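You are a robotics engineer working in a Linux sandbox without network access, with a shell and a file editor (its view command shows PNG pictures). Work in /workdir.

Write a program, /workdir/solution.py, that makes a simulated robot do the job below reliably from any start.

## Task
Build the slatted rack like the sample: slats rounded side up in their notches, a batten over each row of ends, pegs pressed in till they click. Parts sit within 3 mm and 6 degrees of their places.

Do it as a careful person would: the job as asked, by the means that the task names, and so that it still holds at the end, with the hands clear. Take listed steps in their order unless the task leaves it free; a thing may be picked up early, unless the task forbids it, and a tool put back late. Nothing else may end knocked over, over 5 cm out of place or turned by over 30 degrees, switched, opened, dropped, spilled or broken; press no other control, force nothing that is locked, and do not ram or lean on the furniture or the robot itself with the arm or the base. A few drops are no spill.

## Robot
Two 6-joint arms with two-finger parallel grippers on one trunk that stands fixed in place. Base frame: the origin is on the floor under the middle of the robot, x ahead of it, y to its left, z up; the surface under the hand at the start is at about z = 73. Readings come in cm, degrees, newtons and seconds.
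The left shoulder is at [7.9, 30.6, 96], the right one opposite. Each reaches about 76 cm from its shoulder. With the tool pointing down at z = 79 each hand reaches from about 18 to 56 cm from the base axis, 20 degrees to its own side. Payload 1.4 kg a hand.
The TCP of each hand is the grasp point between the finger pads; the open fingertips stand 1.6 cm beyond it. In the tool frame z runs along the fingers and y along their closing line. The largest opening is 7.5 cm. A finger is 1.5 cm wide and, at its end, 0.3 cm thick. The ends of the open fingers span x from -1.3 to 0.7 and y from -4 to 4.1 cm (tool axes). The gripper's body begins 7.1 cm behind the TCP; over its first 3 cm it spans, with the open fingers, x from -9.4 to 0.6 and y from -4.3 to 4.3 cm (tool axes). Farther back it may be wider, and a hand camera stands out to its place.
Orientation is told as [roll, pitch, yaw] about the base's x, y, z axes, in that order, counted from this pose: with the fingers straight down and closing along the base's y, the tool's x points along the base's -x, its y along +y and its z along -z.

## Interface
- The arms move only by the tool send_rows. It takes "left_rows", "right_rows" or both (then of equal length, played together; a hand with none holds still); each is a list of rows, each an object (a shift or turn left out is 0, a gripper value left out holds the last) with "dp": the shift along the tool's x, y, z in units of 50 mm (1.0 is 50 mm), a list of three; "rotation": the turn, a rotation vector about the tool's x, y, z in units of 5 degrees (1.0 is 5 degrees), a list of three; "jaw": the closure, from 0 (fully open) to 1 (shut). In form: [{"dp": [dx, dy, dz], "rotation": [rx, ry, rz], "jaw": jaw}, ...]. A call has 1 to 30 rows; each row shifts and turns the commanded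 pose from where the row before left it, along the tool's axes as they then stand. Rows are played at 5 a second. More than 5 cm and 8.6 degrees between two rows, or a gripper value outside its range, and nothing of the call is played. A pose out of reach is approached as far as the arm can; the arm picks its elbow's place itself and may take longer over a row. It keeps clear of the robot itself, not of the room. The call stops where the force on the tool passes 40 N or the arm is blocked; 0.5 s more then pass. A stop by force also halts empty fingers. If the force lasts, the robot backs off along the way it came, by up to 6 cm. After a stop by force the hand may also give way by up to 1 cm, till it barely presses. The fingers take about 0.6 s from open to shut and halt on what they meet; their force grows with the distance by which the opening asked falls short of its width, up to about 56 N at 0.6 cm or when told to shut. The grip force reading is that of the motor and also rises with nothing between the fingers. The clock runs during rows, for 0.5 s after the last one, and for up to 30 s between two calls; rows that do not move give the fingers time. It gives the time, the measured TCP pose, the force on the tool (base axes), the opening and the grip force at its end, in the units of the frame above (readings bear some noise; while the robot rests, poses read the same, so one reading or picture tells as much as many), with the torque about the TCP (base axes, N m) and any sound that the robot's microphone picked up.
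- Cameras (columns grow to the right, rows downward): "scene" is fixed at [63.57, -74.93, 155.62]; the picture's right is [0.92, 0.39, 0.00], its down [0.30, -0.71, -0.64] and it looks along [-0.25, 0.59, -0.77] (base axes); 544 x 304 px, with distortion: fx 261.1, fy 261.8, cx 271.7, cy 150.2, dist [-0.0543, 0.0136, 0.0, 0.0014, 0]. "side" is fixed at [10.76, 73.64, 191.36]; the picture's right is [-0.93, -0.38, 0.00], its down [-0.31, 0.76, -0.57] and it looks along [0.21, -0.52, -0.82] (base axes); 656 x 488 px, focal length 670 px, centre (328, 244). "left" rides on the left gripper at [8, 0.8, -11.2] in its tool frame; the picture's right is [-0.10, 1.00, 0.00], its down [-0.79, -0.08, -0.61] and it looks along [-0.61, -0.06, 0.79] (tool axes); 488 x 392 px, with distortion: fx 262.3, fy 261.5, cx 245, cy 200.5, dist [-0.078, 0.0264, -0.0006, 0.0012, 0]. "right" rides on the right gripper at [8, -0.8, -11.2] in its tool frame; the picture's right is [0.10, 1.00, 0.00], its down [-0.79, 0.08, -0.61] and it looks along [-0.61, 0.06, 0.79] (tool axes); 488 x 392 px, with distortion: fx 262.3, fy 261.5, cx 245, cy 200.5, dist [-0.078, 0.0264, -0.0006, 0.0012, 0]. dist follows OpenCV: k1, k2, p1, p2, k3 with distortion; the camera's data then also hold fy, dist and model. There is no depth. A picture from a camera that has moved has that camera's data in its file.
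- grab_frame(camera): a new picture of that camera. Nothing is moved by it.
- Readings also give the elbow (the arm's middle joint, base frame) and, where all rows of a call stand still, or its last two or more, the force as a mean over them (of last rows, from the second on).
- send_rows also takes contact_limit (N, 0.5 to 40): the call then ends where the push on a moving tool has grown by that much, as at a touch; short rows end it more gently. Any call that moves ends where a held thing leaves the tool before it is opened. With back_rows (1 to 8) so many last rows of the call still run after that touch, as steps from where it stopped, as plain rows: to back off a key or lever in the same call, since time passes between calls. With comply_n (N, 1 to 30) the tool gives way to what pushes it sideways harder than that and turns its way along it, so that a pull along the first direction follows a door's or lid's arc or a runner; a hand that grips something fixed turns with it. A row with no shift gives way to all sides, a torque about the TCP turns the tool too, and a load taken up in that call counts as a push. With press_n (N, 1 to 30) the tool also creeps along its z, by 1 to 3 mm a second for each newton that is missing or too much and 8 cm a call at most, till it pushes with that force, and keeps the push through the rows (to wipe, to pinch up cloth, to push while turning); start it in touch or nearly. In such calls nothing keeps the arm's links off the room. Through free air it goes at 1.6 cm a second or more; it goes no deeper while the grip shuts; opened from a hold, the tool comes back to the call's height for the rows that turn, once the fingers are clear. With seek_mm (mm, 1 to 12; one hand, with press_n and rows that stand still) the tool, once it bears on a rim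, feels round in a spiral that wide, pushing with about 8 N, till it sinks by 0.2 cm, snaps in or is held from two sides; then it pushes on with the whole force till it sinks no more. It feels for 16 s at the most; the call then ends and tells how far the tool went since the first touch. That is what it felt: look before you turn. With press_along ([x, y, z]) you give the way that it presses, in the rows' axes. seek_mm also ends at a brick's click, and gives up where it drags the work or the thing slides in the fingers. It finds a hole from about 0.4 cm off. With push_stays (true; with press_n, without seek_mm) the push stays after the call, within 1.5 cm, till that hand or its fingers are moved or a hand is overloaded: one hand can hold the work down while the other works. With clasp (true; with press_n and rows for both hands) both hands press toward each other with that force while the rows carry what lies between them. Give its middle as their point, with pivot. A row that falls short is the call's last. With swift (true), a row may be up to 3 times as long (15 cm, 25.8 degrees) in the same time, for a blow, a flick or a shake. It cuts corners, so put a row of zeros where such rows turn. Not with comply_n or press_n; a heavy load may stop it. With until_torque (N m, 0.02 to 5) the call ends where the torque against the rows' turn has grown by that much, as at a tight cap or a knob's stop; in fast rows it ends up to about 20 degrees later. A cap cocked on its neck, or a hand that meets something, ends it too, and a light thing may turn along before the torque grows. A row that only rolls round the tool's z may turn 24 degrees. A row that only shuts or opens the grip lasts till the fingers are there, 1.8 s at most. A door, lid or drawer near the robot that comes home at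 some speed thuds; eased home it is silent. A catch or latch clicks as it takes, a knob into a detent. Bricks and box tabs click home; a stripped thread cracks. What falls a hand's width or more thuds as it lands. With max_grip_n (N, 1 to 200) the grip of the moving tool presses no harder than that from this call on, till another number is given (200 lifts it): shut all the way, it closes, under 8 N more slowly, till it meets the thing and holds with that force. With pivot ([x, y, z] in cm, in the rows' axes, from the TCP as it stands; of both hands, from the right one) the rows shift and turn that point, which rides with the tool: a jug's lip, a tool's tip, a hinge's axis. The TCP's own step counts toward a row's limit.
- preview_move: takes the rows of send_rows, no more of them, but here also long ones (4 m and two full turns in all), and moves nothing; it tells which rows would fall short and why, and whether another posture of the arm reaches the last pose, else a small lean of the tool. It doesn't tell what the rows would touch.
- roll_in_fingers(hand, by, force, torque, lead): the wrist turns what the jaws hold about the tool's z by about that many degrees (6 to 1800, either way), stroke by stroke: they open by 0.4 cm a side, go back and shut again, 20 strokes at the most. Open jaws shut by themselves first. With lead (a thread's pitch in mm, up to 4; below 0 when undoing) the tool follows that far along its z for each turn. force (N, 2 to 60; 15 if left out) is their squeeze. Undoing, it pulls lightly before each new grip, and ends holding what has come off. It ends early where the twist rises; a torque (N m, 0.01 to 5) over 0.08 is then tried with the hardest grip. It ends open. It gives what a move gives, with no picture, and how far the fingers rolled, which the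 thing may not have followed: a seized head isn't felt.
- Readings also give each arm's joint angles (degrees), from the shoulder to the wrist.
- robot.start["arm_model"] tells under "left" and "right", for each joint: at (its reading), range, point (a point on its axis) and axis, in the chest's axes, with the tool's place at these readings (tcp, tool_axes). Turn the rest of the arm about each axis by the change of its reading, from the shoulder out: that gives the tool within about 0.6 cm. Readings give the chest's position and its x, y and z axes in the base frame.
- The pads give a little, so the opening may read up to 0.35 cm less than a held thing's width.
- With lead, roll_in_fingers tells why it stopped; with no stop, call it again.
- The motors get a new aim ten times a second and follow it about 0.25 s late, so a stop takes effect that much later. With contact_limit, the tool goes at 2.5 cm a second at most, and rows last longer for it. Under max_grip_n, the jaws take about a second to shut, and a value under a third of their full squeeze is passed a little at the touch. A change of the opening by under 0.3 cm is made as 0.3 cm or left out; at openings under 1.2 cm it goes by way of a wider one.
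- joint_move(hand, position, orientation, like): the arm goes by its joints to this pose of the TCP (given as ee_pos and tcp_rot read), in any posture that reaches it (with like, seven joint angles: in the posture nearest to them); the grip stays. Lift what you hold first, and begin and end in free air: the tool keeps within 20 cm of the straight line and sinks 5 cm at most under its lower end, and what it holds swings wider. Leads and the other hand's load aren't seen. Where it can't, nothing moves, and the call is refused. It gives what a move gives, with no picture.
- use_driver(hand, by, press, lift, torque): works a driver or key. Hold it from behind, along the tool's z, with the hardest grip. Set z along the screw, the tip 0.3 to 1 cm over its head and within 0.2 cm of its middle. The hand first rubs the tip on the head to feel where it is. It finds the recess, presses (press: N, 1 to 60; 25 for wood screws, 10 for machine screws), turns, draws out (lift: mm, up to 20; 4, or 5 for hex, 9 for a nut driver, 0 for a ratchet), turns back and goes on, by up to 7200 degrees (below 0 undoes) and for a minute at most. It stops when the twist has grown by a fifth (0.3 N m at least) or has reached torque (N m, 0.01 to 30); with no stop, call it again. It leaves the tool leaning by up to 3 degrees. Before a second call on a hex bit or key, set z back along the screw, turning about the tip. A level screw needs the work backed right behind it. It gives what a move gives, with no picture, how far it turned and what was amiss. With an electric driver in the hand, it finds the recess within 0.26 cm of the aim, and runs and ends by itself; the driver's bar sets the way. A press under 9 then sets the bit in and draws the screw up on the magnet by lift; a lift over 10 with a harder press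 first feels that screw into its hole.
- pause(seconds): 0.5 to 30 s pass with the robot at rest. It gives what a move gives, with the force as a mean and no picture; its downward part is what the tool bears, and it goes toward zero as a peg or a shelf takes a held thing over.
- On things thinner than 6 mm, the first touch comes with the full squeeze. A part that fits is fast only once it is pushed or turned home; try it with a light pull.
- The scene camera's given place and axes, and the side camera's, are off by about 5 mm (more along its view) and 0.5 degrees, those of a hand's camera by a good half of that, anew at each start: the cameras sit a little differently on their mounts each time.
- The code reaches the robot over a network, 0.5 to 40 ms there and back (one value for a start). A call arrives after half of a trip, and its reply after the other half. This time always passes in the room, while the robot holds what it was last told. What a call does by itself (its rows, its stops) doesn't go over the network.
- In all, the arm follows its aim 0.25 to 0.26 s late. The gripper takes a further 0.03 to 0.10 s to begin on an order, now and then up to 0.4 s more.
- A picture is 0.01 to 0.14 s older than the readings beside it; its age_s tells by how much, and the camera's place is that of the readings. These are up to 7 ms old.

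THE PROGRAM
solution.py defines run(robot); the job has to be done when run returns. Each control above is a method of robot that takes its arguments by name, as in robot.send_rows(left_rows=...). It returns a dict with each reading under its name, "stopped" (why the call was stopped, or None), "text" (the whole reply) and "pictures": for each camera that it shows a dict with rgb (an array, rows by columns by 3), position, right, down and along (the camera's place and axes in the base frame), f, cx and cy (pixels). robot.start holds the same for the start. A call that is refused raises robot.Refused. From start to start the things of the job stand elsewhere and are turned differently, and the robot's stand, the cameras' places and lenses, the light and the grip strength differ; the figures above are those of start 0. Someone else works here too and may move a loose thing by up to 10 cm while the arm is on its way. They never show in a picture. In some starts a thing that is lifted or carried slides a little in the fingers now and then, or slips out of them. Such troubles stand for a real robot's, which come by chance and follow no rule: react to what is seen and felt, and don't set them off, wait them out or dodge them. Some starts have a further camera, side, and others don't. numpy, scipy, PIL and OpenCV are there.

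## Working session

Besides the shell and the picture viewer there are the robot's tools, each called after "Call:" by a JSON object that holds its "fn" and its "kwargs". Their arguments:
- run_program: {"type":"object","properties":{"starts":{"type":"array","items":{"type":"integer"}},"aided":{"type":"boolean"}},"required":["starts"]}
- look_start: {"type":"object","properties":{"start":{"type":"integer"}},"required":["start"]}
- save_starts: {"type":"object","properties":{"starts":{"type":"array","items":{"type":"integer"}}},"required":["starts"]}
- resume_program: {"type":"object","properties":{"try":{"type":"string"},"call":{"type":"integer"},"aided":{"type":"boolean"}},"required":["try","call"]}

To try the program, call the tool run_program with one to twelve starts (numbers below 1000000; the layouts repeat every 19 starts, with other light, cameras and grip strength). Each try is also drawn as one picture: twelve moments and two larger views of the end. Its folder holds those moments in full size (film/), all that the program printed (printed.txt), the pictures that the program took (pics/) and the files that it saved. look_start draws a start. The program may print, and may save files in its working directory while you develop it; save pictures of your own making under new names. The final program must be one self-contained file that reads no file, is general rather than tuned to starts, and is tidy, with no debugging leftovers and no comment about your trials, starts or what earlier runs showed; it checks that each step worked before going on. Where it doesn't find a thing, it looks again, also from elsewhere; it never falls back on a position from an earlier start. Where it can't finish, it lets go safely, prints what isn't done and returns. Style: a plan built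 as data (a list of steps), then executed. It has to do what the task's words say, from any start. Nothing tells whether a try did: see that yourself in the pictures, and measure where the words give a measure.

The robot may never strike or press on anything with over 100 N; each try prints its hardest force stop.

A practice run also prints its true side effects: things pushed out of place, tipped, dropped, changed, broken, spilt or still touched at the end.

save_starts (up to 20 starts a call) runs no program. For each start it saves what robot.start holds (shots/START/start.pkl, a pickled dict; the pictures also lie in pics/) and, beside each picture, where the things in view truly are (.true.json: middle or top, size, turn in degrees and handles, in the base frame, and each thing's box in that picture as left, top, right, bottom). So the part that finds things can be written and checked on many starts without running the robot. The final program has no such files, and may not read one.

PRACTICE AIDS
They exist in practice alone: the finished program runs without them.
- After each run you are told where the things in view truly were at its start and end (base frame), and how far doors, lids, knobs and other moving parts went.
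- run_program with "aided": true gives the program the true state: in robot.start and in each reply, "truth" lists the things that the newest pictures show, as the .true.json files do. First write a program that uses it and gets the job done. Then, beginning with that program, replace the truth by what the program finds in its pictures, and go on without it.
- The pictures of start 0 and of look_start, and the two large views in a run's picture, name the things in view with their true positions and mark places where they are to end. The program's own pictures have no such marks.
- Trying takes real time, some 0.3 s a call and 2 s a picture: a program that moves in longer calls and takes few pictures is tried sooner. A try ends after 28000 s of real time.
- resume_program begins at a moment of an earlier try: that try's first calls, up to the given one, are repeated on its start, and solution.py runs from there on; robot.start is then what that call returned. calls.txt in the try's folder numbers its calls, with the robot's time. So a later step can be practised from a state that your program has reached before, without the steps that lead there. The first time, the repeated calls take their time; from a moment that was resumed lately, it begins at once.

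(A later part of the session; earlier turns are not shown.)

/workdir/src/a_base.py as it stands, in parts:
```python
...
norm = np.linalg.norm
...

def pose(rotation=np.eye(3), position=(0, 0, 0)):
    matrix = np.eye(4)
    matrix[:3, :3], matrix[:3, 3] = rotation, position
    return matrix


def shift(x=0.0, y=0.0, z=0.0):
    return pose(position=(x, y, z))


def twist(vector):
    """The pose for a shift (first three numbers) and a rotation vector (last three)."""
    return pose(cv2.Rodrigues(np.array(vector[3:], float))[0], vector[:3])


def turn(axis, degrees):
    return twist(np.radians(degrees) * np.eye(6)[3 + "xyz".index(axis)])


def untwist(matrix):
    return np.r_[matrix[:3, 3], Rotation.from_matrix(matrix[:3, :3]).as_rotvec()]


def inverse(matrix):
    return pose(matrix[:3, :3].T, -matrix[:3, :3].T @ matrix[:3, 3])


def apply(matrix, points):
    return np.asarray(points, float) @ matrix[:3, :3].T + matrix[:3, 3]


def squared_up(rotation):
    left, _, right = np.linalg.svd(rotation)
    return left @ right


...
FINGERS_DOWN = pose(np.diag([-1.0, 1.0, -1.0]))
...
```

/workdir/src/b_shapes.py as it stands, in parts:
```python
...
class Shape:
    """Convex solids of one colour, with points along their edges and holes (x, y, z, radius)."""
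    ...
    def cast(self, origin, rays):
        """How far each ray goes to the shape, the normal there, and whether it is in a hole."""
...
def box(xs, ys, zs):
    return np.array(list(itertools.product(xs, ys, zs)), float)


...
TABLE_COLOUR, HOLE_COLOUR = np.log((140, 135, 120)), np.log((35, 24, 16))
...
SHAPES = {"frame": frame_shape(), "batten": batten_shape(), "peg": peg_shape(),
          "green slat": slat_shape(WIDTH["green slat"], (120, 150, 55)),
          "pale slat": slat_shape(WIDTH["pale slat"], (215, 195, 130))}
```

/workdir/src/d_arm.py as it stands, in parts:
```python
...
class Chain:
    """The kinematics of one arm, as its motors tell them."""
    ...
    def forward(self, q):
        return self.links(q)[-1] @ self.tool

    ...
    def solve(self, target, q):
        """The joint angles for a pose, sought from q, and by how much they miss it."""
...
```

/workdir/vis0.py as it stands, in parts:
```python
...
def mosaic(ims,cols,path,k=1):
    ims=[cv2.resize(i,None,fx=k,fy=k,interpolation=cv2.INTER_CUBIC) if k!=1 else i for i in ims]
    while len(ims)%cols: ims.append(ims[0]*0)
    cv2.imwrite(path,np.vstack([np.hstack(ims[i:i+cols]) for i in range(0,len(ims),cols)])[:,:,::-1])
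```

Call:
{"fn": "run_program", "kwargs": {"starts": [1,2,6,9,14], "aided": true}}

```text
start 1: the program ran to its end; ended at 42 s after 36 calls; force stops 0; side effects: none; picture: runs/008_start1/film.png
truly, at the start (base frame, cm): notched rack frame middle [58.3, 1.2, 74.5], turned -96.0 degrees; wide green slat middle [61.5, 27.9, 73.6], turned -89.0 degrees; narrow pale slat middle [56.1, 41.3, 73.6], turned -95.0 degrees; narrow pale slat middle [57.0, 37.0, 73.6], turned -86.0 degrees; narrow pale slat middle [58.3, 32.3, 73.6], turned -90.0 degrees; wide green slat middle [57.4, -31.2, 73.6], turned -92.0 degrees; narrow pale slat middle [59.1, 22.6, 73.6], turned -92.0 degrees; narrow pale slat middle [55.8, -20.5, 73.6], turned -95.0 degrees; narrow pale slat middle [59.3, -44.2, 73.6], turned 89.0 degrees; wide green slat middle [56.7, -38.2, 73.6], turned -83.0 degrees; dark batten middle [35.0, 10.0, 73.5], turned -89.0 degrees; dark batten middle [42.0, 1.2, 73.5], turned -94.0 degrees; wooden peg middle [31.5, -30.7, 73.9], turned -76.0 degrees; wooden peg middle [43.6, -37.2, 73.9], turned 29.0 degrees; wooden peg middle [44.0, -43.4, 73.7], turned -90.0 degrees; wooden peg middle [62.7, -26.7, 73.7], turned -161.0 degrees
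truly, at the end (base frame, cm): notched rack frame middle [58.3, 1.2, 74.5], turned -96.0 degrees; wide green slat middle [61.5, 27.9, 73.6], turned -89.0 degrees; narrow pale slat middle [56.1, 41.3, 73.6], turned -95.0 degrees; narrow pale slat middle [57.0, 37.0, 73.6], turned -86.0 degrees; narrow pale slat middle [58.3, 32.3, 73.6], turned -90.0 degrees; wide green slat middle [57.4, -31.2, 73.6], turned -92.0 degrees; narrow pale slat middle [59.1, 22.6, 73.6], turned -92.0 degrees; narrow pale slat middle [55.8, -20.5, 73.6], turned -95.0 degrees; narrow pale slat middle [59.3, -44.2, 73.6], turned 89.0 degrees; wide green slat middle [56.7, -38.2, 73.6], turned -83.0 degrees; dark batten middle [35.0, 10.0, 73.5], turned -89.0 degrees; dark batten middle [42.0, 1.2, 73.5], turned -94.0 degrees; wooden peg middle [31.5, -30.7, 73.9], turned -76.0 degrees; wooden peg middle [43.6, -37.2, 73.9], turned 29.0 degrees; wooden peg middle [44.0, -43.4, 73.7], turned -90.0 degrees; wooden peg middle [62.7, -26.7, 73.7], turned -161.0 degrees

start 2: the program ran to its end; ended at 41 s after 36 calls; force stops 0; side effects: none; picture: runs/008_start2/film.png
truly, at the start (base frame, cm): notched rack frame middle [51.5, 0.0, 74.5], turned -90.0 degrees; wide green slat middle [50.9, 26.4, 73.6], turned -90.0 degrees; narrow pale slat middle [56.3, 41.0, 73.6], turned -95.0 degrees; narrow pale slat middle [52.3, 36.2, 73.6], turned -89.0 degrees; narrow pale slat middle [54.2, 31.2, 73.6], turned -83.0 degrees; wide green slat middle [52.5, -31.7, 73.6], turned -89.0 degrees; narrow pale slat middle [51.8, 21.0, 73.6], turned -97.0 degrees; narrow pale slat middle [63.1, -20.5, 73.6], turned -92.0 degrees; narrow pale slat middle [53.7, -27.7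, 73.6], turned -92.0 degrees; wide green slat middle [55.7, -35.6, 73.6], turned -90.0 degrees; dark batten middle [27.9, -17.3, 73.5], turned 93.0 degrees; dark batten middle [37.1, 14.2, 73.5], turned -94.0 degrees; wooden peg middle [40.0, -44.7, 73.9], turned 180.0 degrees; wooden peg middle [64.6, -41.4, 73.9], turned -62.0 degrees; wooden peg middle [34.6, -17.4, 73.7], turned -83.0 degrees; wooden peg middle [40.5, -36.7, 73.7], turned -31.0 degrees
truly, at the end (base frame, cm): notched rack frame middle [51.5, 0.0, 74.5], turned -90.0 degrees; wide green slat middle [50.9, 26.4, 73.6], turned -90.0 degrees; narrow pale slat middle [56.3, 41.0, 73.6], turned -95.0 degrees; narrow pale slat middle [52.3, 36.2, 73.6], turned -89.0 degrees; narrow pale slat middle [54.2, 31.2, 73.6], turned -83.0 degrees; wide green slat middle [52.5, -31.7, 73.6], turned -89.0 degrees; narrow pale slat middle [51.8, 21.0, 73.6], turned -97.0 degrees; narrow pale slat middle [63.1, -20.5, 73.6], turned -92.0 degrees; narrow pale slat middle [53.7, -27.7, 73.6], turned -92.0 degrees; wide green slat middle [55.7, -35.6, 73.6], turned -90.0 degrees; dark batten middle [27.9, -17.3, 73.5], turned 93.0 degrees; dark batten middle [37.1, 14.2, 73.5], turned -94.0 degrees; wooden peg middle [40.0, -44.7, 73.9], turned 180.0 degrees; wooden peg middle [64.6, -41.4, 73.9], turned -62.0 degrees; wooden peg middle [34.6, -17.4, 73.7], turned -83.0 degrees; wooden peg middle [40.5, -36.7, 73.7], turned -31.0 degrees

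start 6: the program ran to its end; ended at 41 s after 36 calls; force stops 0; side effects: none; picture: runs/008_start6/film.png
truly, at the start (base frame, cm): notched rack frame middle [56.5, -5.0, 74.5], turned -90.0 degrees; wide green slat middle [48.7, 22.1, 73.6], turned 85.0 degrees; narrow pale slat middle [42.7, 38.0, 73.6], turned -94.0 degrees; narrow pale slat middle [56.5, 32.6, 73.6], turned -86.0 degrees; narrow pale slat middle [42.3, 28.2, 73.6], turned -87.0 degrees; wide green slat middle [56.0, -36.1, 73.6], turned -92.0 degrees; narrow pale slat middle [56.9, 17.0, 73.6], turned 87.0 degrees; narrow pale slat middle [67.3, -27.2, 73.6], turned 89.0 degrees; narrow pale slat middle [59.0, -32.2, 73.6], turned -88.0 degrees; wide green slat middle [65.3, -46.2, 73.6], turned -61.0 degrees; dark batten middle [33.0, -7.7, 73.5], turned -85.0 degrees; dark batten middle [41.2, -8.6, 73.5], turned -82.0 degrees; wooden peg middle [45.3, -42.6, 73.9], turned 149.0 degrees; wooden peg middle [51.0, -27.6, 73.9], turned -133.0 degrees; wooden peg middle [52.8, -46.9, 73.7], turned -104.0 degrees; wooden peg middle [32.3, -40.1, 73.7], turned -29.0 degrees
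truly, at the end (base frame, cm): notched rack frame middle [56.5, -5.0, 74.5], turned -90.0 degrees; wide green slat middle [48.7, 22.1, 73.6], turned 85.0 degrees; narrow pale slat middle [42.7, 38.0, 73.6], turned -94.0 degrees; narrow pale slat middle [56.5, 32.6, 73.6], turned -86.0 degrees; narrow pale slat middle [42.3, 28.2, 73.6], turned -87.0 degrees; wide green slat middle [56.0, -36.1, 73.6], turned -92.0 degrees; narrow pale slat middle [56.9, 17.0, 73.6], turned 87.0 degrees; narrow pale slat middle [67.3, -27.2, 73.6], turned 89.0 degrees; narrow pale slat middle [59.0, -32.2, 73.6], turned -88.0 degrees; wide green slat middle [65.3, -46.2, 73.6], turned -61.0 degrees; dark batten middle [33.0, -7.7, 73.5], turned -85.0 degrees; dark batten middle [41.2, -8.6, 73.5], turned -82.0 degrees; wooden peg middle [45.3, -42.6, 73.9], turned 149.0 degrees; wooden peg middle [51.0, -27.6, 73.9], turned -133.0 degrees; wooden peg middle [52.8, -46.9, 73.7], turned -104.0 degrees; wooden peg middle [32.3, -40.1, 73.7], turned -29.0 degrees

start 9: the program ran to its end; ended at 40 s after 36 calls; force stops 0; side effects: none; picture: runs/008_start9/film.png
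truly, at the start (base frame, cm): notched rack frame middle [53.3, -1.5, 74.5], turned -93.0 degrees; wide green slat middle [61.8, 21.7, 73.6], turned -77.0 degrees; narrow pale slat middle [40.8, 45.1, 73.6], turned -118.0 degrees; narrow pale slat middle [46.7, 37.5, 73.6], turned -89.0 degrees; narrow pale slat middle [39.7, 29.6, 73.6], turned -104.0 degrees; wide green slat middle [50.5, -31.3, 73.6], turned -91.0 degrees; narrow pale slat middle [38.2, 22.0, 73.6], turned -98.0 degrees; narrow pale slat middle [51.5, -23.6, 73.6], turned -93.0 degrees; narrow pale slat middle [52.5, -27.3, 73.6], turned -92.0 degrees; wide green slat middle [52.0, -39.7, 73.6], turned -91.0 degrees; dark batten middle [31.0, -0.1, 73.5], turned -95.0 degrees; dark batten middle [39.2, -6.2, 73.5], turned -90.0 degrees; wooden peg middle [48.2, -46.2, 73.9], turned 18.0 degrees; wooden peg middle [36.8, -44.2, 73.9], turned -59.0 degrees; wooden peg middle [28.2, -26.3, 73.7], turned 81.0 degrees; wooden peg middle [30.9, -42.5, 73.7], turned 35.0 degrees
truly, at the end (base frame, cm): notched rack frame middle [53.3, -1.5, 74.5], turned -93.0 degrees; wide green slat middle [61.8, 21.7, 73.6], turned -77.0 degrees; narrow pale slat middle [40.8, 45.1, 73.6], turned -118.0 degrees; narrow pale slat middle [46.7, 37.5, 73.6], turned -89.0 degrees; narrow pale slat middle [39.7, 29.6, 73.6], turned -104.0 degrees; wide green slat middle [50.5, -31.3, 73.6], turned -91.0 degrees; narrow pale slat middle [38.2, 22.0, 73.6], turned -98.0 degrees; narrow pale slat middle [51.5, -23.6, 73.6], turned -93.0 degrees; narrow pale slat middle [52.5, -27.3, 73.6], turned -92.0 degrees; wide green slat middle [52.0, -39.7, 73.6], turned -91.0 degrees; dark batten middle [31.0, -0.1, 73.5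], turned -95.0 degrees; dark batten middle [39.2, -6.2, 73.5], turned -90.0 degrees; wooden peg middle [48.2, -46.2, 73.9], turned 18.0 degrees; wooden peg middle [36.8, -44.2, 73.9], turned -59.0 degrees; wooden peg middle [28.2, -26.3, 73.7], turned 81.0 degrees; wooden peg middle [30.9, -42.5, 73.7], turned 35.0 degrees

start 14: the program ran to its end; ended at 40 s after 36 calls; force stops 0; side effects: none; picture: runs/008_start14/film.png
truly, at the start (base frame, cm): notched rack frame middle [51.8, 3.8, 74.5], turned -91.0 degrees; wide green slat middle [51.1, 26.9, 73.6], turned -91.0 degrees; narrow pale slat middle [41.7, 41.5, 73.6], turned -102.0 degrees; narrow pale slat middle [51.5, 37.0, 73.6], turned -90.0 degrees; narrow pale slat middle [56.8, 32.4, 73.6], turned 99.0 degrees; wide green slat middle [59.7, -32.5, 73.6], turned -85.0 degrees; narrow pale slat middle [36.3, 28.2, 73.6], turned 168.0 degrees; narrow pale slat middle [52.1, -19.4, 73.6], turned -106.0 degrees; narrow pale slat middle [50.9, -28.0, 73.6], turned -90.0 degrees; wide green slat middle [54.4, -42.5, 73.6], turned 112.0 degrees; dark batten middle [31.0, 0.0, 73.5], turned -90.0 degrees; dark batten middle [36.8, 0.0, 73.5], turned -90.0 degrees; wooden peg middle [27.6, -26.5, 73.9], turned 36.0 degrees; wooden peg middle [26.6, -13.1, 73.9], turned 121.0 degrees; wooden peg middle [42.2, -41.6, 73.7], turned -109.0 degrees; wooden peg middle [32.9, -20.8, 73.7], turned 35.0 degrees
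truly, at the end (base frame, cm): notched rack frame middle [51.8, 3.8, 74.5], turned -91.0 degrees; wide green slat middle [51.1, 26.9, 73.6], turned -91.0 degrees; narrow pale slat middle [41.7, 41.5, 73.6], turned -102.0 degrees; narrow pale slat middle [51.5, 37.0, 73.6], turned -90.0 degrees; narrow pale slat middle [56.8, 32.4, 73.6], turned 99.0 degrees; wide green slat middle [59.7, -32.5, 73.6], turned -85.0 degrees; narrow pale slat middle [36.3, 28.2, 73.6], turned 168.0 degrees; narrow pale slat middle [52.1, -19.4, 73.6], turned -106.0 degrees; narrow pale slat middle [50.9, -28.0, 73.6], turned -90.0 degrees; wide green slat middle [54.4, -42.5, 73.6], turned 112.0 degrees; dark batten middle [31.0, 0.0, 73.5], turned -90.0 degrees; dark batten middle [36.8, 0.0, 73.5], turned -90.0 degrees; wooden peg middle [27.6, -26.5, 73.9], turned 36.0 degrees; wooden peg middle [26.6, -13.1, 73.9], turned 121.0 degrees; wooden peg middle [42.2, -41.6, 73.7], turned -109.0 degrees; wooden peg middle [32.9, -20.8, 73.7], turned 35.0 degrees
```

```bash
cd /workdir && cat runs/008_*/printed.txt; python3 -c "
from vis0 import *
L=pickle.load(open('runs/008_start6/log.pkl','rb'))
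ims=[e['pic']['rgb'] for e in L if 'pic' in e]
mosaic([cv2.resize(i,None,fx=.8,fy=.8,interpolation=cv2.INTER_AREA) for i in ims[:12]],4,'tmp/a.png')
"
```

```text
(no output)
```

View /workdir/tmp/a.png

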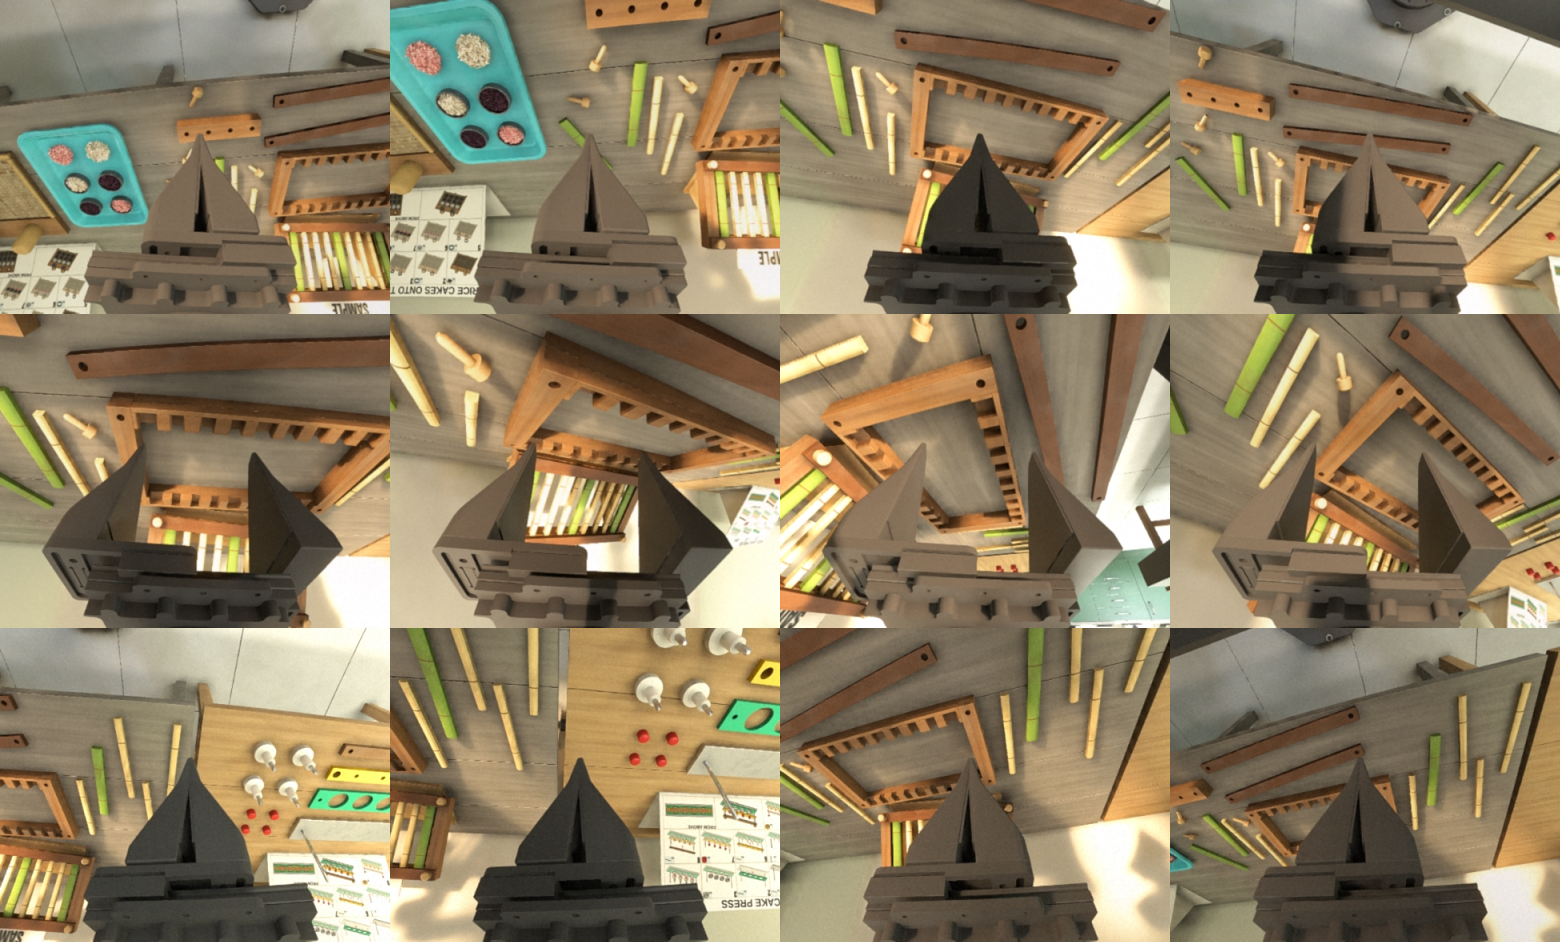

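```bash
cd /workdir && cat >> src/b_shapes.py <<'EOF'

def finger_solids(opening, sections):
    """Both fingers, from their cross sections (z, far x, near x, inner y, outer y)."""
    rings = [box(xs, ys, [z]) for z, xs, ys in ((s[0], s[1:3], s[3:]) for s in sections)]
    pieces = [np.vstack(pair) + (0, opening / 2, 0) for pair in zip(rings, rings[1:])]
    return pieces + [piece * (1, -1, 1) for piece in pieces]


FINGER = [(1.6, -0.4, 0.6, 0, 0.3), (-1.0, -2.3, 0.6, 0, 1.1), (-4.5, -7, 0.6, 0.1, 2.6),
          (-6.2, -9, 0.6, 0.2, 2.8)]
FULL_OPENING = 7.5
SHAPES["fingertips"] = Shape(finger_solids(FULL_OPENING, FINGER[:2]), (45, 45, 43), gap=0.15)


class Thing:
    """A part of some kind at some pose; score tells how well its edges were found."""

    def __init__(self, kind, where, score=0.0, certainty=None):
        self.kind, self.pose, self.score, self.certainty = kind, where, score, certainty
        self.shape = SHAPES[kind]

    @property
    def centre(self):
        return self.pose[:3, 3]

EOF
cat > src/c_vision.py <<'EOF'

# ---------------------------------------------------------------- seeing

OPPONENT = np.array([[0.33, 0.45, 0.22], [1.3, -1.3, 0], [0.65, 0.65, -1.3]])


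def camera_pose(picture):
    axes = np.c_[picture["right"], picture["down"], picture["along"]]
    return pose(squared_up(axes), picture["position"])


class View:
    """A picture with its lens and the pose that it was taken from."""

    def __init__(self, picture, where):
        self.pose = where
        self.image = cv2.GaussianBlur(picture["rgb"].astype(np.float32), (0, 0), 0.6) + 4
        self.focal = np.array([picture["f"], picture.get("fy", picture["f"])])
        self.middle = np.array([picture["cx"], picture["cy"]])
        self.lens = np.array(picture.get("dist", np.zeros(5)), float)
        self.hide([])

    def hide(self, solids):
        """Leaves out the picture's rim and what these solids (in camera axes) cover."""
        hidden = np.ones(self.image.shape[:2], np.uint8)
        hidden[1:-1, 1:-1] = 0
        for corners in solids:
            cv2.fillConvexPoly(hidden, cv2.convexHull(self.pixels(corners).astype(np.int32)), 1)
        self.hidden = cv2.dilate(hidden, np.ones((7, 7), np.uint8))

    def pixels(self, points):
        x, y = (points[:, :2] / np.maximum(points[:, 2:], 0.5)).T
        k1, k2, p1, p2, k3 = self.lens
        r2 = x * x + y * y
        gain = 1 + np.polyval([k3, k2, k1, 0], np.minimum(r2, 3))
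        return self.middle + self.focal * np.c_[x * gain + 2 * p1 * x * y + p2 * (r2 + 2 * x * x),
                                                y * gain + 2 * p2 * x * y + p1 * (r2 + 2 * y * y)]

    def rays(self, pixels):
        """World directions through these pixels, one unit deep along the camera's axis."""
        flat = cv2.undistortPoints(((pixels - self.middle) / self.focal)[:, None], np.eye(3),
                                   self.lens)[:, 0]
        return np.c_[flat, np.ones(len(flat))] @ self.pose[:3, :3].T + 1e-9

    def shows(self, points):
        """Which of these points (in camera axes) are in the clear part of the picture."""
        column, row = np.clip(self.pixels(points), 0, np.array(self.hidden.shape[::-1]) - 1).T
        ahead = (points[:, 2] > 3) & (norm(points[:, :2], axis=1) < 1.5 * points[:, 2])
        return ahead & (self.hidden[row.astype(int), column.astype(int)] == 0)

    def sample(self, pixels):
        return cv2.remap(self.image, pixels.astype(np.float32), None, cv2.INTER_LINEAR,
                         borderMode=cv2.BORDER_REPLICATE)


def paint(things, origin, rays):
    """The depth and the colour (light, red-green, yellow-blue) expected along each ray."""
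    depth, colour = np.full(len(rays), np.inf), np.tile(TABLE_COLOUR, (len(rays), 1))
    for thing in things:
        rotation = thing.pose[:3, :3]
        reach, normal, hollow = thing.shape.cast((origin - thing.centre) @ rotation, rays @ rotation)
        shade = np.log(0.55 + 0.45 * (normal @ rotation[2]).clip(0, 1) ** 2)
        own = np.where(hollow[:, None], HOLE_COLOUR, thing.shape.colour + shade[:, None])
        colour[reach < depth] = own[reach < depth]
        depth = np.minimum(depth, reach)
    return depth, colour @ OPPONENT.T


def image_edges(view, thing, index):
    """Where these edge points of a thing fall in a view, and the direction across each edge."""
    seen_from = inverse(view.pose) @ thing.pose
    points = thing.shape.points[index]
    pixels = view.pixels(apply(seen_from, points))
    along = view.pixels(apply(seen_from, points + 0.02 * thing.shape.tangents[index])) - pixels
    length = norm(along, axis=1) + 1e-9
    return pixels, np.c_[-along[:, 1], along[:, 0]] / length[:, None], length / 0.02


def expected_edges(view, thing, others):
    """The edge points of a thing that should show in a view, and the colour step at each."""
    points = apply(inverse(view.pose) @ thing.pose, thing.shape.points)
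    index = np.flatnonzero(view.shows(points))
    if not len(index):
        return index, np.zeros((0, 3))
    pixels, across, scale = image_edges(view, thing, index)
    probes = pixels + np.array([-2.0, -0.05, 0.05, 2.0])[:, None, None] * across
    depth, colour = paint([thing, *others], view.pose[:3, 3], view.rays(probes.reshape(-1, 2)))
    depth, colour = depth.reshape(4, -1), colour.reshape(4, -1, 3)
    step, wide_step = colour[2] - colour[1], colour[3] - colour[0]
    new_hue = norm(step[:, 1:], axis=1) > 0.12
    trust = np.where(new_hue[:, None], (0.3, 1, 1), 1)
    size = norm(step * trust, axis=1)
    clear = norm((wide_step - step) * trust, axis=1) < 0.6 * size
    in_front = abs(depth[1:3].min(0) - points[index, 2]) < 0.25
    keep = (size > 0.15) & clear & in_front & (scale > 2)
    return index[keep], (wide_step * trust)[keep]


def find_edges(view, pixels, across, steps, reach, either_way):
    """How far across each expected edge the picture has such a step; nan where it has none."""
    offsets = np.arange(-reach - 2, reach + 2.01, 0.5)
    line = pixels[:, None] + offsets[:, None] * across[:, None]
    along = np.c_[across[:, 1], -across[:, 0]][:, None]
    profile = sum(view.sample(line + k * along) for k in (-1, 0, 1)) / 3
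    slope, offsets = profile[:, 2:] - profile[:, :-2], offsets[1:-1]
    level = cv2.blur(profile[:, 1:-1], (9, 1), borderType=cv2.BORDER_REPLICATE)
    sought = steps / norm(steps, axis=1, keepdims=True) @ OPPONENT
    fold = np.abs if either_way else np.array
    likeness = fold((slope / level * sought[:, None]).sum(2))
    rows = np.arange(len(pixels))
    best = (likeness * np.exp(-0.6 * (offsets / reach) ** 2))[:, 2:-2].argmax(1) + 2
    strength = fold((slope * (sought / level[rows, best])[:, None]).sum(2))
    for _ in range(2):
        before, here, after = (strength[rows, best + k] for k in (-1, 0, 1))
        best = np.clip(best + (after > here) - (before > here), 1, len(offsets) - 2)
    before, here, after = (strength[rows, best + k] for k in (-1, 0, 1))
    between = 0.25 * (before - after) / np.minimum(before - 2 * here + after, -1e-9)
    peak = (here > 0.025) & (here >= before) & (here >= after)
    return np.where(peak, offsets[best] + between, np.nan)


def fit(views, thing, others, doubt, reach):
    """Moves a thing till its edges lie on those of the views, searching reach pixels around.

    doubt tells how far it may be off along (cm) and about (degrees) its own axes. The score is
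    the share of the expected edges that is found, in the direction where that share is least.
    """
    guess, prior = thing.pose, np.diag((np.array(doubt) * np.repeat([1, np.pi / 180], 3)) ** -2.0)
    thing = Thing(thing.kind, guess)
    reaches = [r for r in (20, 14, 10, 7, 4) if r <= reach] + [3, 2]
    for turn_number, reach in enumerate(reaches):
        if turn_number % 3 == 0 or reach == 2:
            expected = [(view, *expected_edges(view, thing, others)) for view in views]
            expected = [entry for entry in expected if len(entry[1])]
        if sum(len(index) for _, index, _ in expected) < 12:
            return Thing(thing.kind, guess)
        slopes, offsets = [], []
        for view, index, steps in expected:
            pixels, across, _ = image_edges(view, thing, index)
            offsets.append(find_edges(view, pixels, across, steps, reach, thing.kind == "fingertips"))
            seen_from, points = inverse(view.pose) @ thing.pose, thing.shape.points[index]
            moved = [view.pixels(apply(seen_from @ twist(1e-4 * e), points)) for e in np.eye(6)]
            slopes.append(((np.array(moved) - pixels) * across).sum(2).T / 1e-4)
        slopes, offsets = np.vstack(slopes), np.concatenate(offsets)
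        found, offsets = np.isfinite(offsets), np.nan_to_num(offsets)
        so_far, step = untwist(inverse(guess) @ thing.pose), np.zeros(6)
        for width in np.geomspace(0.5 * reach, max(0.5, 0.12 * reach), 5):
            weighted = slopes.T * (found / (1 + ((offsets - slopes @ step) / width) ** 2))
            step = np.linalg.solve(weighted @ slopes + prior, weighted @ offsets - prior @ so_far)
        thing.pose = thing.pose @ twist(step)
    agreeing = slopes[found & (abs(offsets - slopes @ step) < 0.9)]
    thing.certainty = agreeing.T @ agreeing
    shares = np.linalg.solve(slopes.T @ slopes + prior, thing.certainty + prior)
    thing.score = min(np.linalg.eigvals(shares).real.min(), len(agreeing) / len(slopes))
    return thing

EOF
cat > tmp/lib.py <<'EOF'
import sys,pickle,glob,json,time,os
os.chdir('/workdir')
for f in sorted(glob.glob('src/[a-w]_*.py')): exec(compile(open(f).read(),f,'exec'))
np.set_printoptions(precision=2,suppress=True,linewidth=170)
def mosaic(ims,cols,path='tmp/a.png',k=1):
    ims=[cv2.resize(i,None,fx=k,fy=k,interpolation=cv2.INTER_CUBIC if k>1 else cv2.INTER_AREA) if k!=1 else i for i in ims]
    while len(ims)%cols: ims.append(ims[0]*0)
    cv2.imwrite(path,np.vstack([np.hstack(ims[i:i+cols]) for i in range(0,len(ims),cols)])[:,:,::-1])
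def draw(view,things,others=(),k=2,crop=None,mask=False):
    im=cv2.resize(np.clip(view.image-4,0,255).astype(np.uint8),None,fx=k,fy=k,interpolation=cv2.INTER_CUBIC)
    if mask:
        cs,_=cv2.findContours(cv2.resize(view.hidden,None,fx=k,fy=k,interpolation=0),cv2.RETR_LIST,cv2.CHAIN_APPROX_SIMPLE); cv2.drawContours(im,cs,-1,(0,200,255),1)
    for t in things:
        idx,steps=expected_edges(view,t,[o for o in list(others)+list(things) if o is not t])
        if not len(idx): continue
        px,ac,_=image_edges(view,t,idx); off=find_edges(view,px,ac,steps,2,t.kind=='fingertips')
        for p,o in zip(px,off):
            x,y=((p+.5)*k-.5).round().astype(int); im[max(y-(k>1),0):y+1,max(x-(k>1),0):x+1]=(0,0,255) if abs(o)<0.9 else (255,0,0)
    if crop: im=im[crop[1]*k:crop[3]*k,crop[0]*k:crop[2]*k]
    return im
def true_things(tr):
    out=[]
    for t in tr:
        n=t['name']; x,y,z=t['centre']
        if 'frame' in n: out.append(Thing('frame',shift(x,y,z-1.5)@turn('z',(t['yaw']+180)%180-90)))
        elif 'slat' in n: out.append(Thing('green slat' if 'green' in n else 'pale slat',shift(x,y,z-.6)@turn('z',(t['yaw']+180)%180-90)))
        elif 'batten' in n: out.append(Thing('batten',shift(x,y,z-.5)@turn('z',t['yaw'])))
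        else: out.append(Thing('peg',shift(x,y,z)@turn('z',t['yaw'])))
    return out
EOF
cat > tmp/t1.py <<'EOF'
exec(open('/workdir/tmp/lib.py').read())
L=pickle.load(open('runs/008_start9/log.pkl','rb')); st=L[0]['start']
ims=[]
for e in (L[1],L[5],L[13]):
    ch=Chain(st['arm_model'][e['side']],shift(*st['chest position'])); tool=ch.forward(e['q']); cam=camera_pose(e['pic']); M=inverse(tool)@cam
    print(M[:3,3],e['reply'][e['side']+'_opening'])
    v=View(e['pic'],M); t=fit([v],Thing('fingertips',np.eye(4)),[],(.3,.3,.3,.4,.4,.4),10); print(t.score,untwist(t.pose))
    ims.append(draw(v,[t],crop=(20,130,470,320)))
    for s in finger_solids(e['reply'][e['side']+'_opening'],FINGER):
        cv2.polylines(ims[-1],[cv2.convexHull(((v.pixels(apply(inverse(M)@t.pose,s))-(20,130))*2).astype(np.int32))],True,(0,255,0),1)
mosaic(ims,1)
print([ (t['name'],t['size'],t['yaw'],t['tilt']) for t in st['truth'] if 'peg' in t['name']])
EOF
python3 tmp/t1.py
```

```text
[  8.06  -0.84 -11.12] 0.0
0.22841743903563982 [ 0.    0.01  0.1   0.01  0.   -0.01]
[  8.02  -0.84 -11.11] 7.46
0.23025394384376438 [ 0.02  0.29  0.04  0.    0.   -0.  ]
[  8.     0.82 -11.09] 7.49
0.17129896906548997 [-0.54 -0.12  0.09  0.    0.   -0.  ]
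[('wooden peg', [1.8, 1.8, 4.2], 18.0, 89), ('wooden peg', [1.8, 1.8, 4.2], -59.0, 89), ('wooden peg', [1.8, 1.8, 4.2], 81.0, 79), ('wooden peg', [1.8, 1.8, 4.2], 35.0, 79)]
```

View /workdir/tmp/a.png

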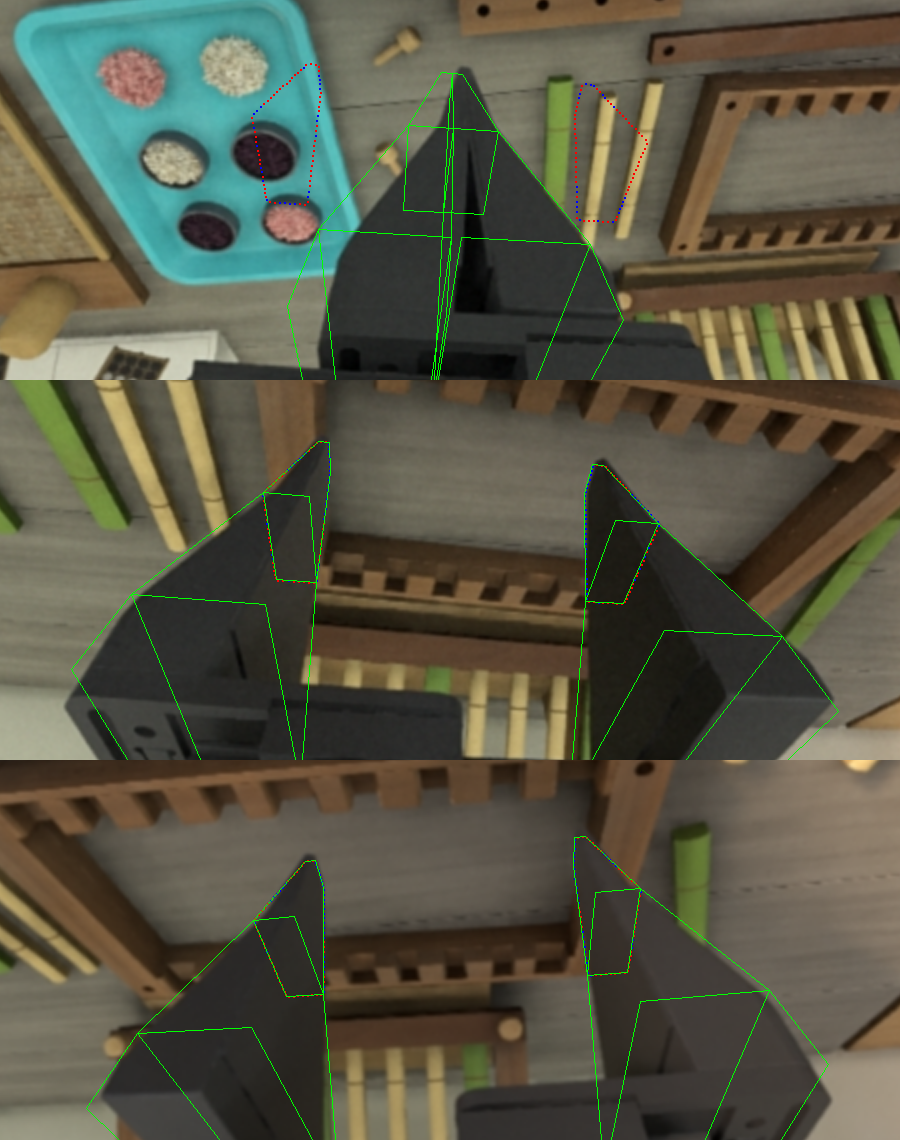

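```bash
cd /workdir && cat > tmp/geofit.py <<'EOF'
def geofit(kind,make,p0,sig,obs,rounds=5,reach=4,bias=True):
    """obs: list of [views,thing,others,doubt]; make(p)->Shape"""
    p=np.array(p0,float); p0=p.copy(); sig=np.array(sig,float)
    for it in range(rounds):
        sh=SHAPES[kind]=make(p); V=sh.corners; nh=16*len(sh.holes); P=sh.points[:len(sh.points)-nh]
        W=np.zeros((len(P),len(V)))
        for n,(x,t) in enumerate(zip(P,sh.tangents)):
            d=V-x; s=d@t; on=norm(d-s[:,None]*t,axis=1)<1e-6
            a=np.flatnonzero(on&(s<0)); b=np.flatnonzero(on&(s>0)); a=a[s[a].argmax()]; b=b[s[b].argmin()]
            W[n,a]=s[b]/(s[b]-s[a]); W[n,b]=1-W[n,a]
        dP=[]
        for e in np.eye(len(p)):
            s2=make(p+1e-4*e); dP.append(np.vstack([W@(s2.corners-V),(s2.points[len(s2.points)-nh:]-sh.points[len(P):]).reshape(-1,3)]))
        A=np.diag(sig**-2.); g=-A@(p-p0); sc=[];res=[]
        for o in obs:
            views,th,others,doubt=o[:4]
            if len(o)==4: o.append(th.pose)
            t=fit(views,Thing(kind,o[4]),others,doubt,reach); sc.append(t.score)
            prior=np.diag((np.array(doubt)*np.repeat([1,np.pi/180],3))**-2.); J=[];r=[]
            for v in views:
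                idx,steps=expected_edges(v,t,others)
                if not len(idx): continue
                px,ac,_=image_edges(v,t,idx); off=find_edges(v,px,ac,steps,3,kind=='fingertips'); C=inverse(v.pose)@t.pose; X=sh.points[idx]
                mv=[v.pixels(apply(C@twist(1e-4*e),X)) for e in np.eye(6)]+[v.pixels(apply(C,X+d[idx])) for d in dP]
                ok=np.isfinite(off); J.append((((np.array(mv)-px)*ac).sum(2).T/1e-4)[ok]); r.append(off[ok])
            if not J: continue
            J=np.vstack(J); r=np.concatenate(r); w=1/(1+(r/.8)**2); H=J.T*w@J; b=J.T*w@r; res.append(r)
            H[:6,:6]+=prior; b[:6]-=prior@untwist(inverse(o[4])@t.pose)
            K=H[6:,:6]@np.linalg.inv(H[:6,:6]); A+=H[6:,6:]-K@H[:6,6:]; g+=b[6:]-K@b[:6]; o[1]=t
        p=p+np.linalg.solve(A,g)
        print(kind,'score',np.percentile(sc,[10,50,90]),'res',np.median(abs(np.concatenate(res))).round(2),np.round(p,3).tolist())
    print('  sd',np.sqrt(np.diag(np.linalg.inv(A))).round(3).tolist()); SHAPES[kind]=make(p)
    return p
EOF
cat > tmp/t2.py <<'EOF'
exec(open('/workdir/tmp/lib.py').read()); exec(open('tmp/geofit.py').read())
obs=[]
def mk(p):
    S=[(1.6,p[0],p[1],0,p[2]),(p[3],p[4],p[5],0,p[6]),(-3.5,p[7],p[8],p[10],p[9])]
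    sh=Shape(finger_solids(7.5,S),(45,45,43),gap=0.2); k=sh.points[:,2]>-2.2; sh.points,sh.tangents=sh.points[k],sh.tangents[k]; return sh
for s in range(19):
    st=pickle.load(open(f'shots/{s}/start.pkl','rb'))
    for side in('left','right'):
        T=pose(Rotation.from_euler('xyz',st[side+'_tcp_rot'],degrees=True).as_matrix(),st[side+'_ee_pos'])@FINGERS_DOWN
        pic=st['pictures'][side]; obs.append([[View(pic,inverse(T)@camera_pose(pic))],Thing('fingertips',np.eye(4)),[],(.25,.25,.25,.3,.3,.3)])
p=geofit('fingertips',mk,[-.4,.6,.3,-1,-2.3,.6,1.1,-5.7,.6,2.2,.1],[.5,.05,.1,.5,1,.05,.3,1,.05,.5,.02],obs,6,14)
D=np.array([untwist(o[1].pose) for o in obs]); print(D.mean(0),D.std(0)); print(np.array([o[1].score for o in obs]))
mosaic([draw(o[0][0],[o[1]],crop=(110,140,380,240)) for o in obs[:14]],2)
EOF
python3 tmp/t2.py
```

```text
fingertips score [0.33 0.49 0.54] res 0.45 [-0.563, 0.428, 0.401, -1.162, -2.661, 0.735, 0.71, -4.459, 0.616, 1.831, 0.119]
fingertips score [0.61 0.67 0.73] res 0.23 [-0.599, 0.563, 0.3, -1.129, -2.657, 0.682, 0.694, -4.535, 0.624, 1.725, 0.126]
fingertips score [0.77 0.87 0.98] res 0.14 [-0.607, 0.59, 0.279, -1.129, -2.662, 0.672, 0.693, -4.554, 0.622, 1.707, 0.128]
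fingertips score [0.8  0.93 1.  ] res 0.13 [-0.612, 0.595, 0.274, -1.131, -2.665, 0.671, 0.692, -4.558, 0.622, 1.705, 0.128]
fingertips score [0.8  0.93 1.  ] res 0.13 [-0.614, 0.596, 0.272, -1.132, -2.666, 0.671, 0.692, -4.558, 0.623, 1.705, 0.128]
fingertips score [0.8 0.9 1. ] res 0.13 [-0.616, 0.595, 0.271, -1.136, -2.669, 0.672, 0.692, -4.559, 0.623, 1.704, 0.128]
  sd [0.033, 0.028, 0.007, 0.054, 0.051, 0.034, 0.02, 0.099, 0.047, 0.063, 0.019]
[ 0.06 -0.02  0.02 -0.    0.    0.  ] [0.23 0.18 0.24 0.   0.   0.  ]
[0.8  0.97 0.81 0.94 0.83 1.   0.84 1.   0.97 0.85 0.74 0.91 0.77 0.8  0.89 0.97 0.93 0.97 0.34 0.78 0.89 0.97 0.88 0.85 0.89 0.92 1.   0.96 0.89 0.96 0.97 1.   0.97
 0.9  0.85 0.93 0.83 1.  ]
```

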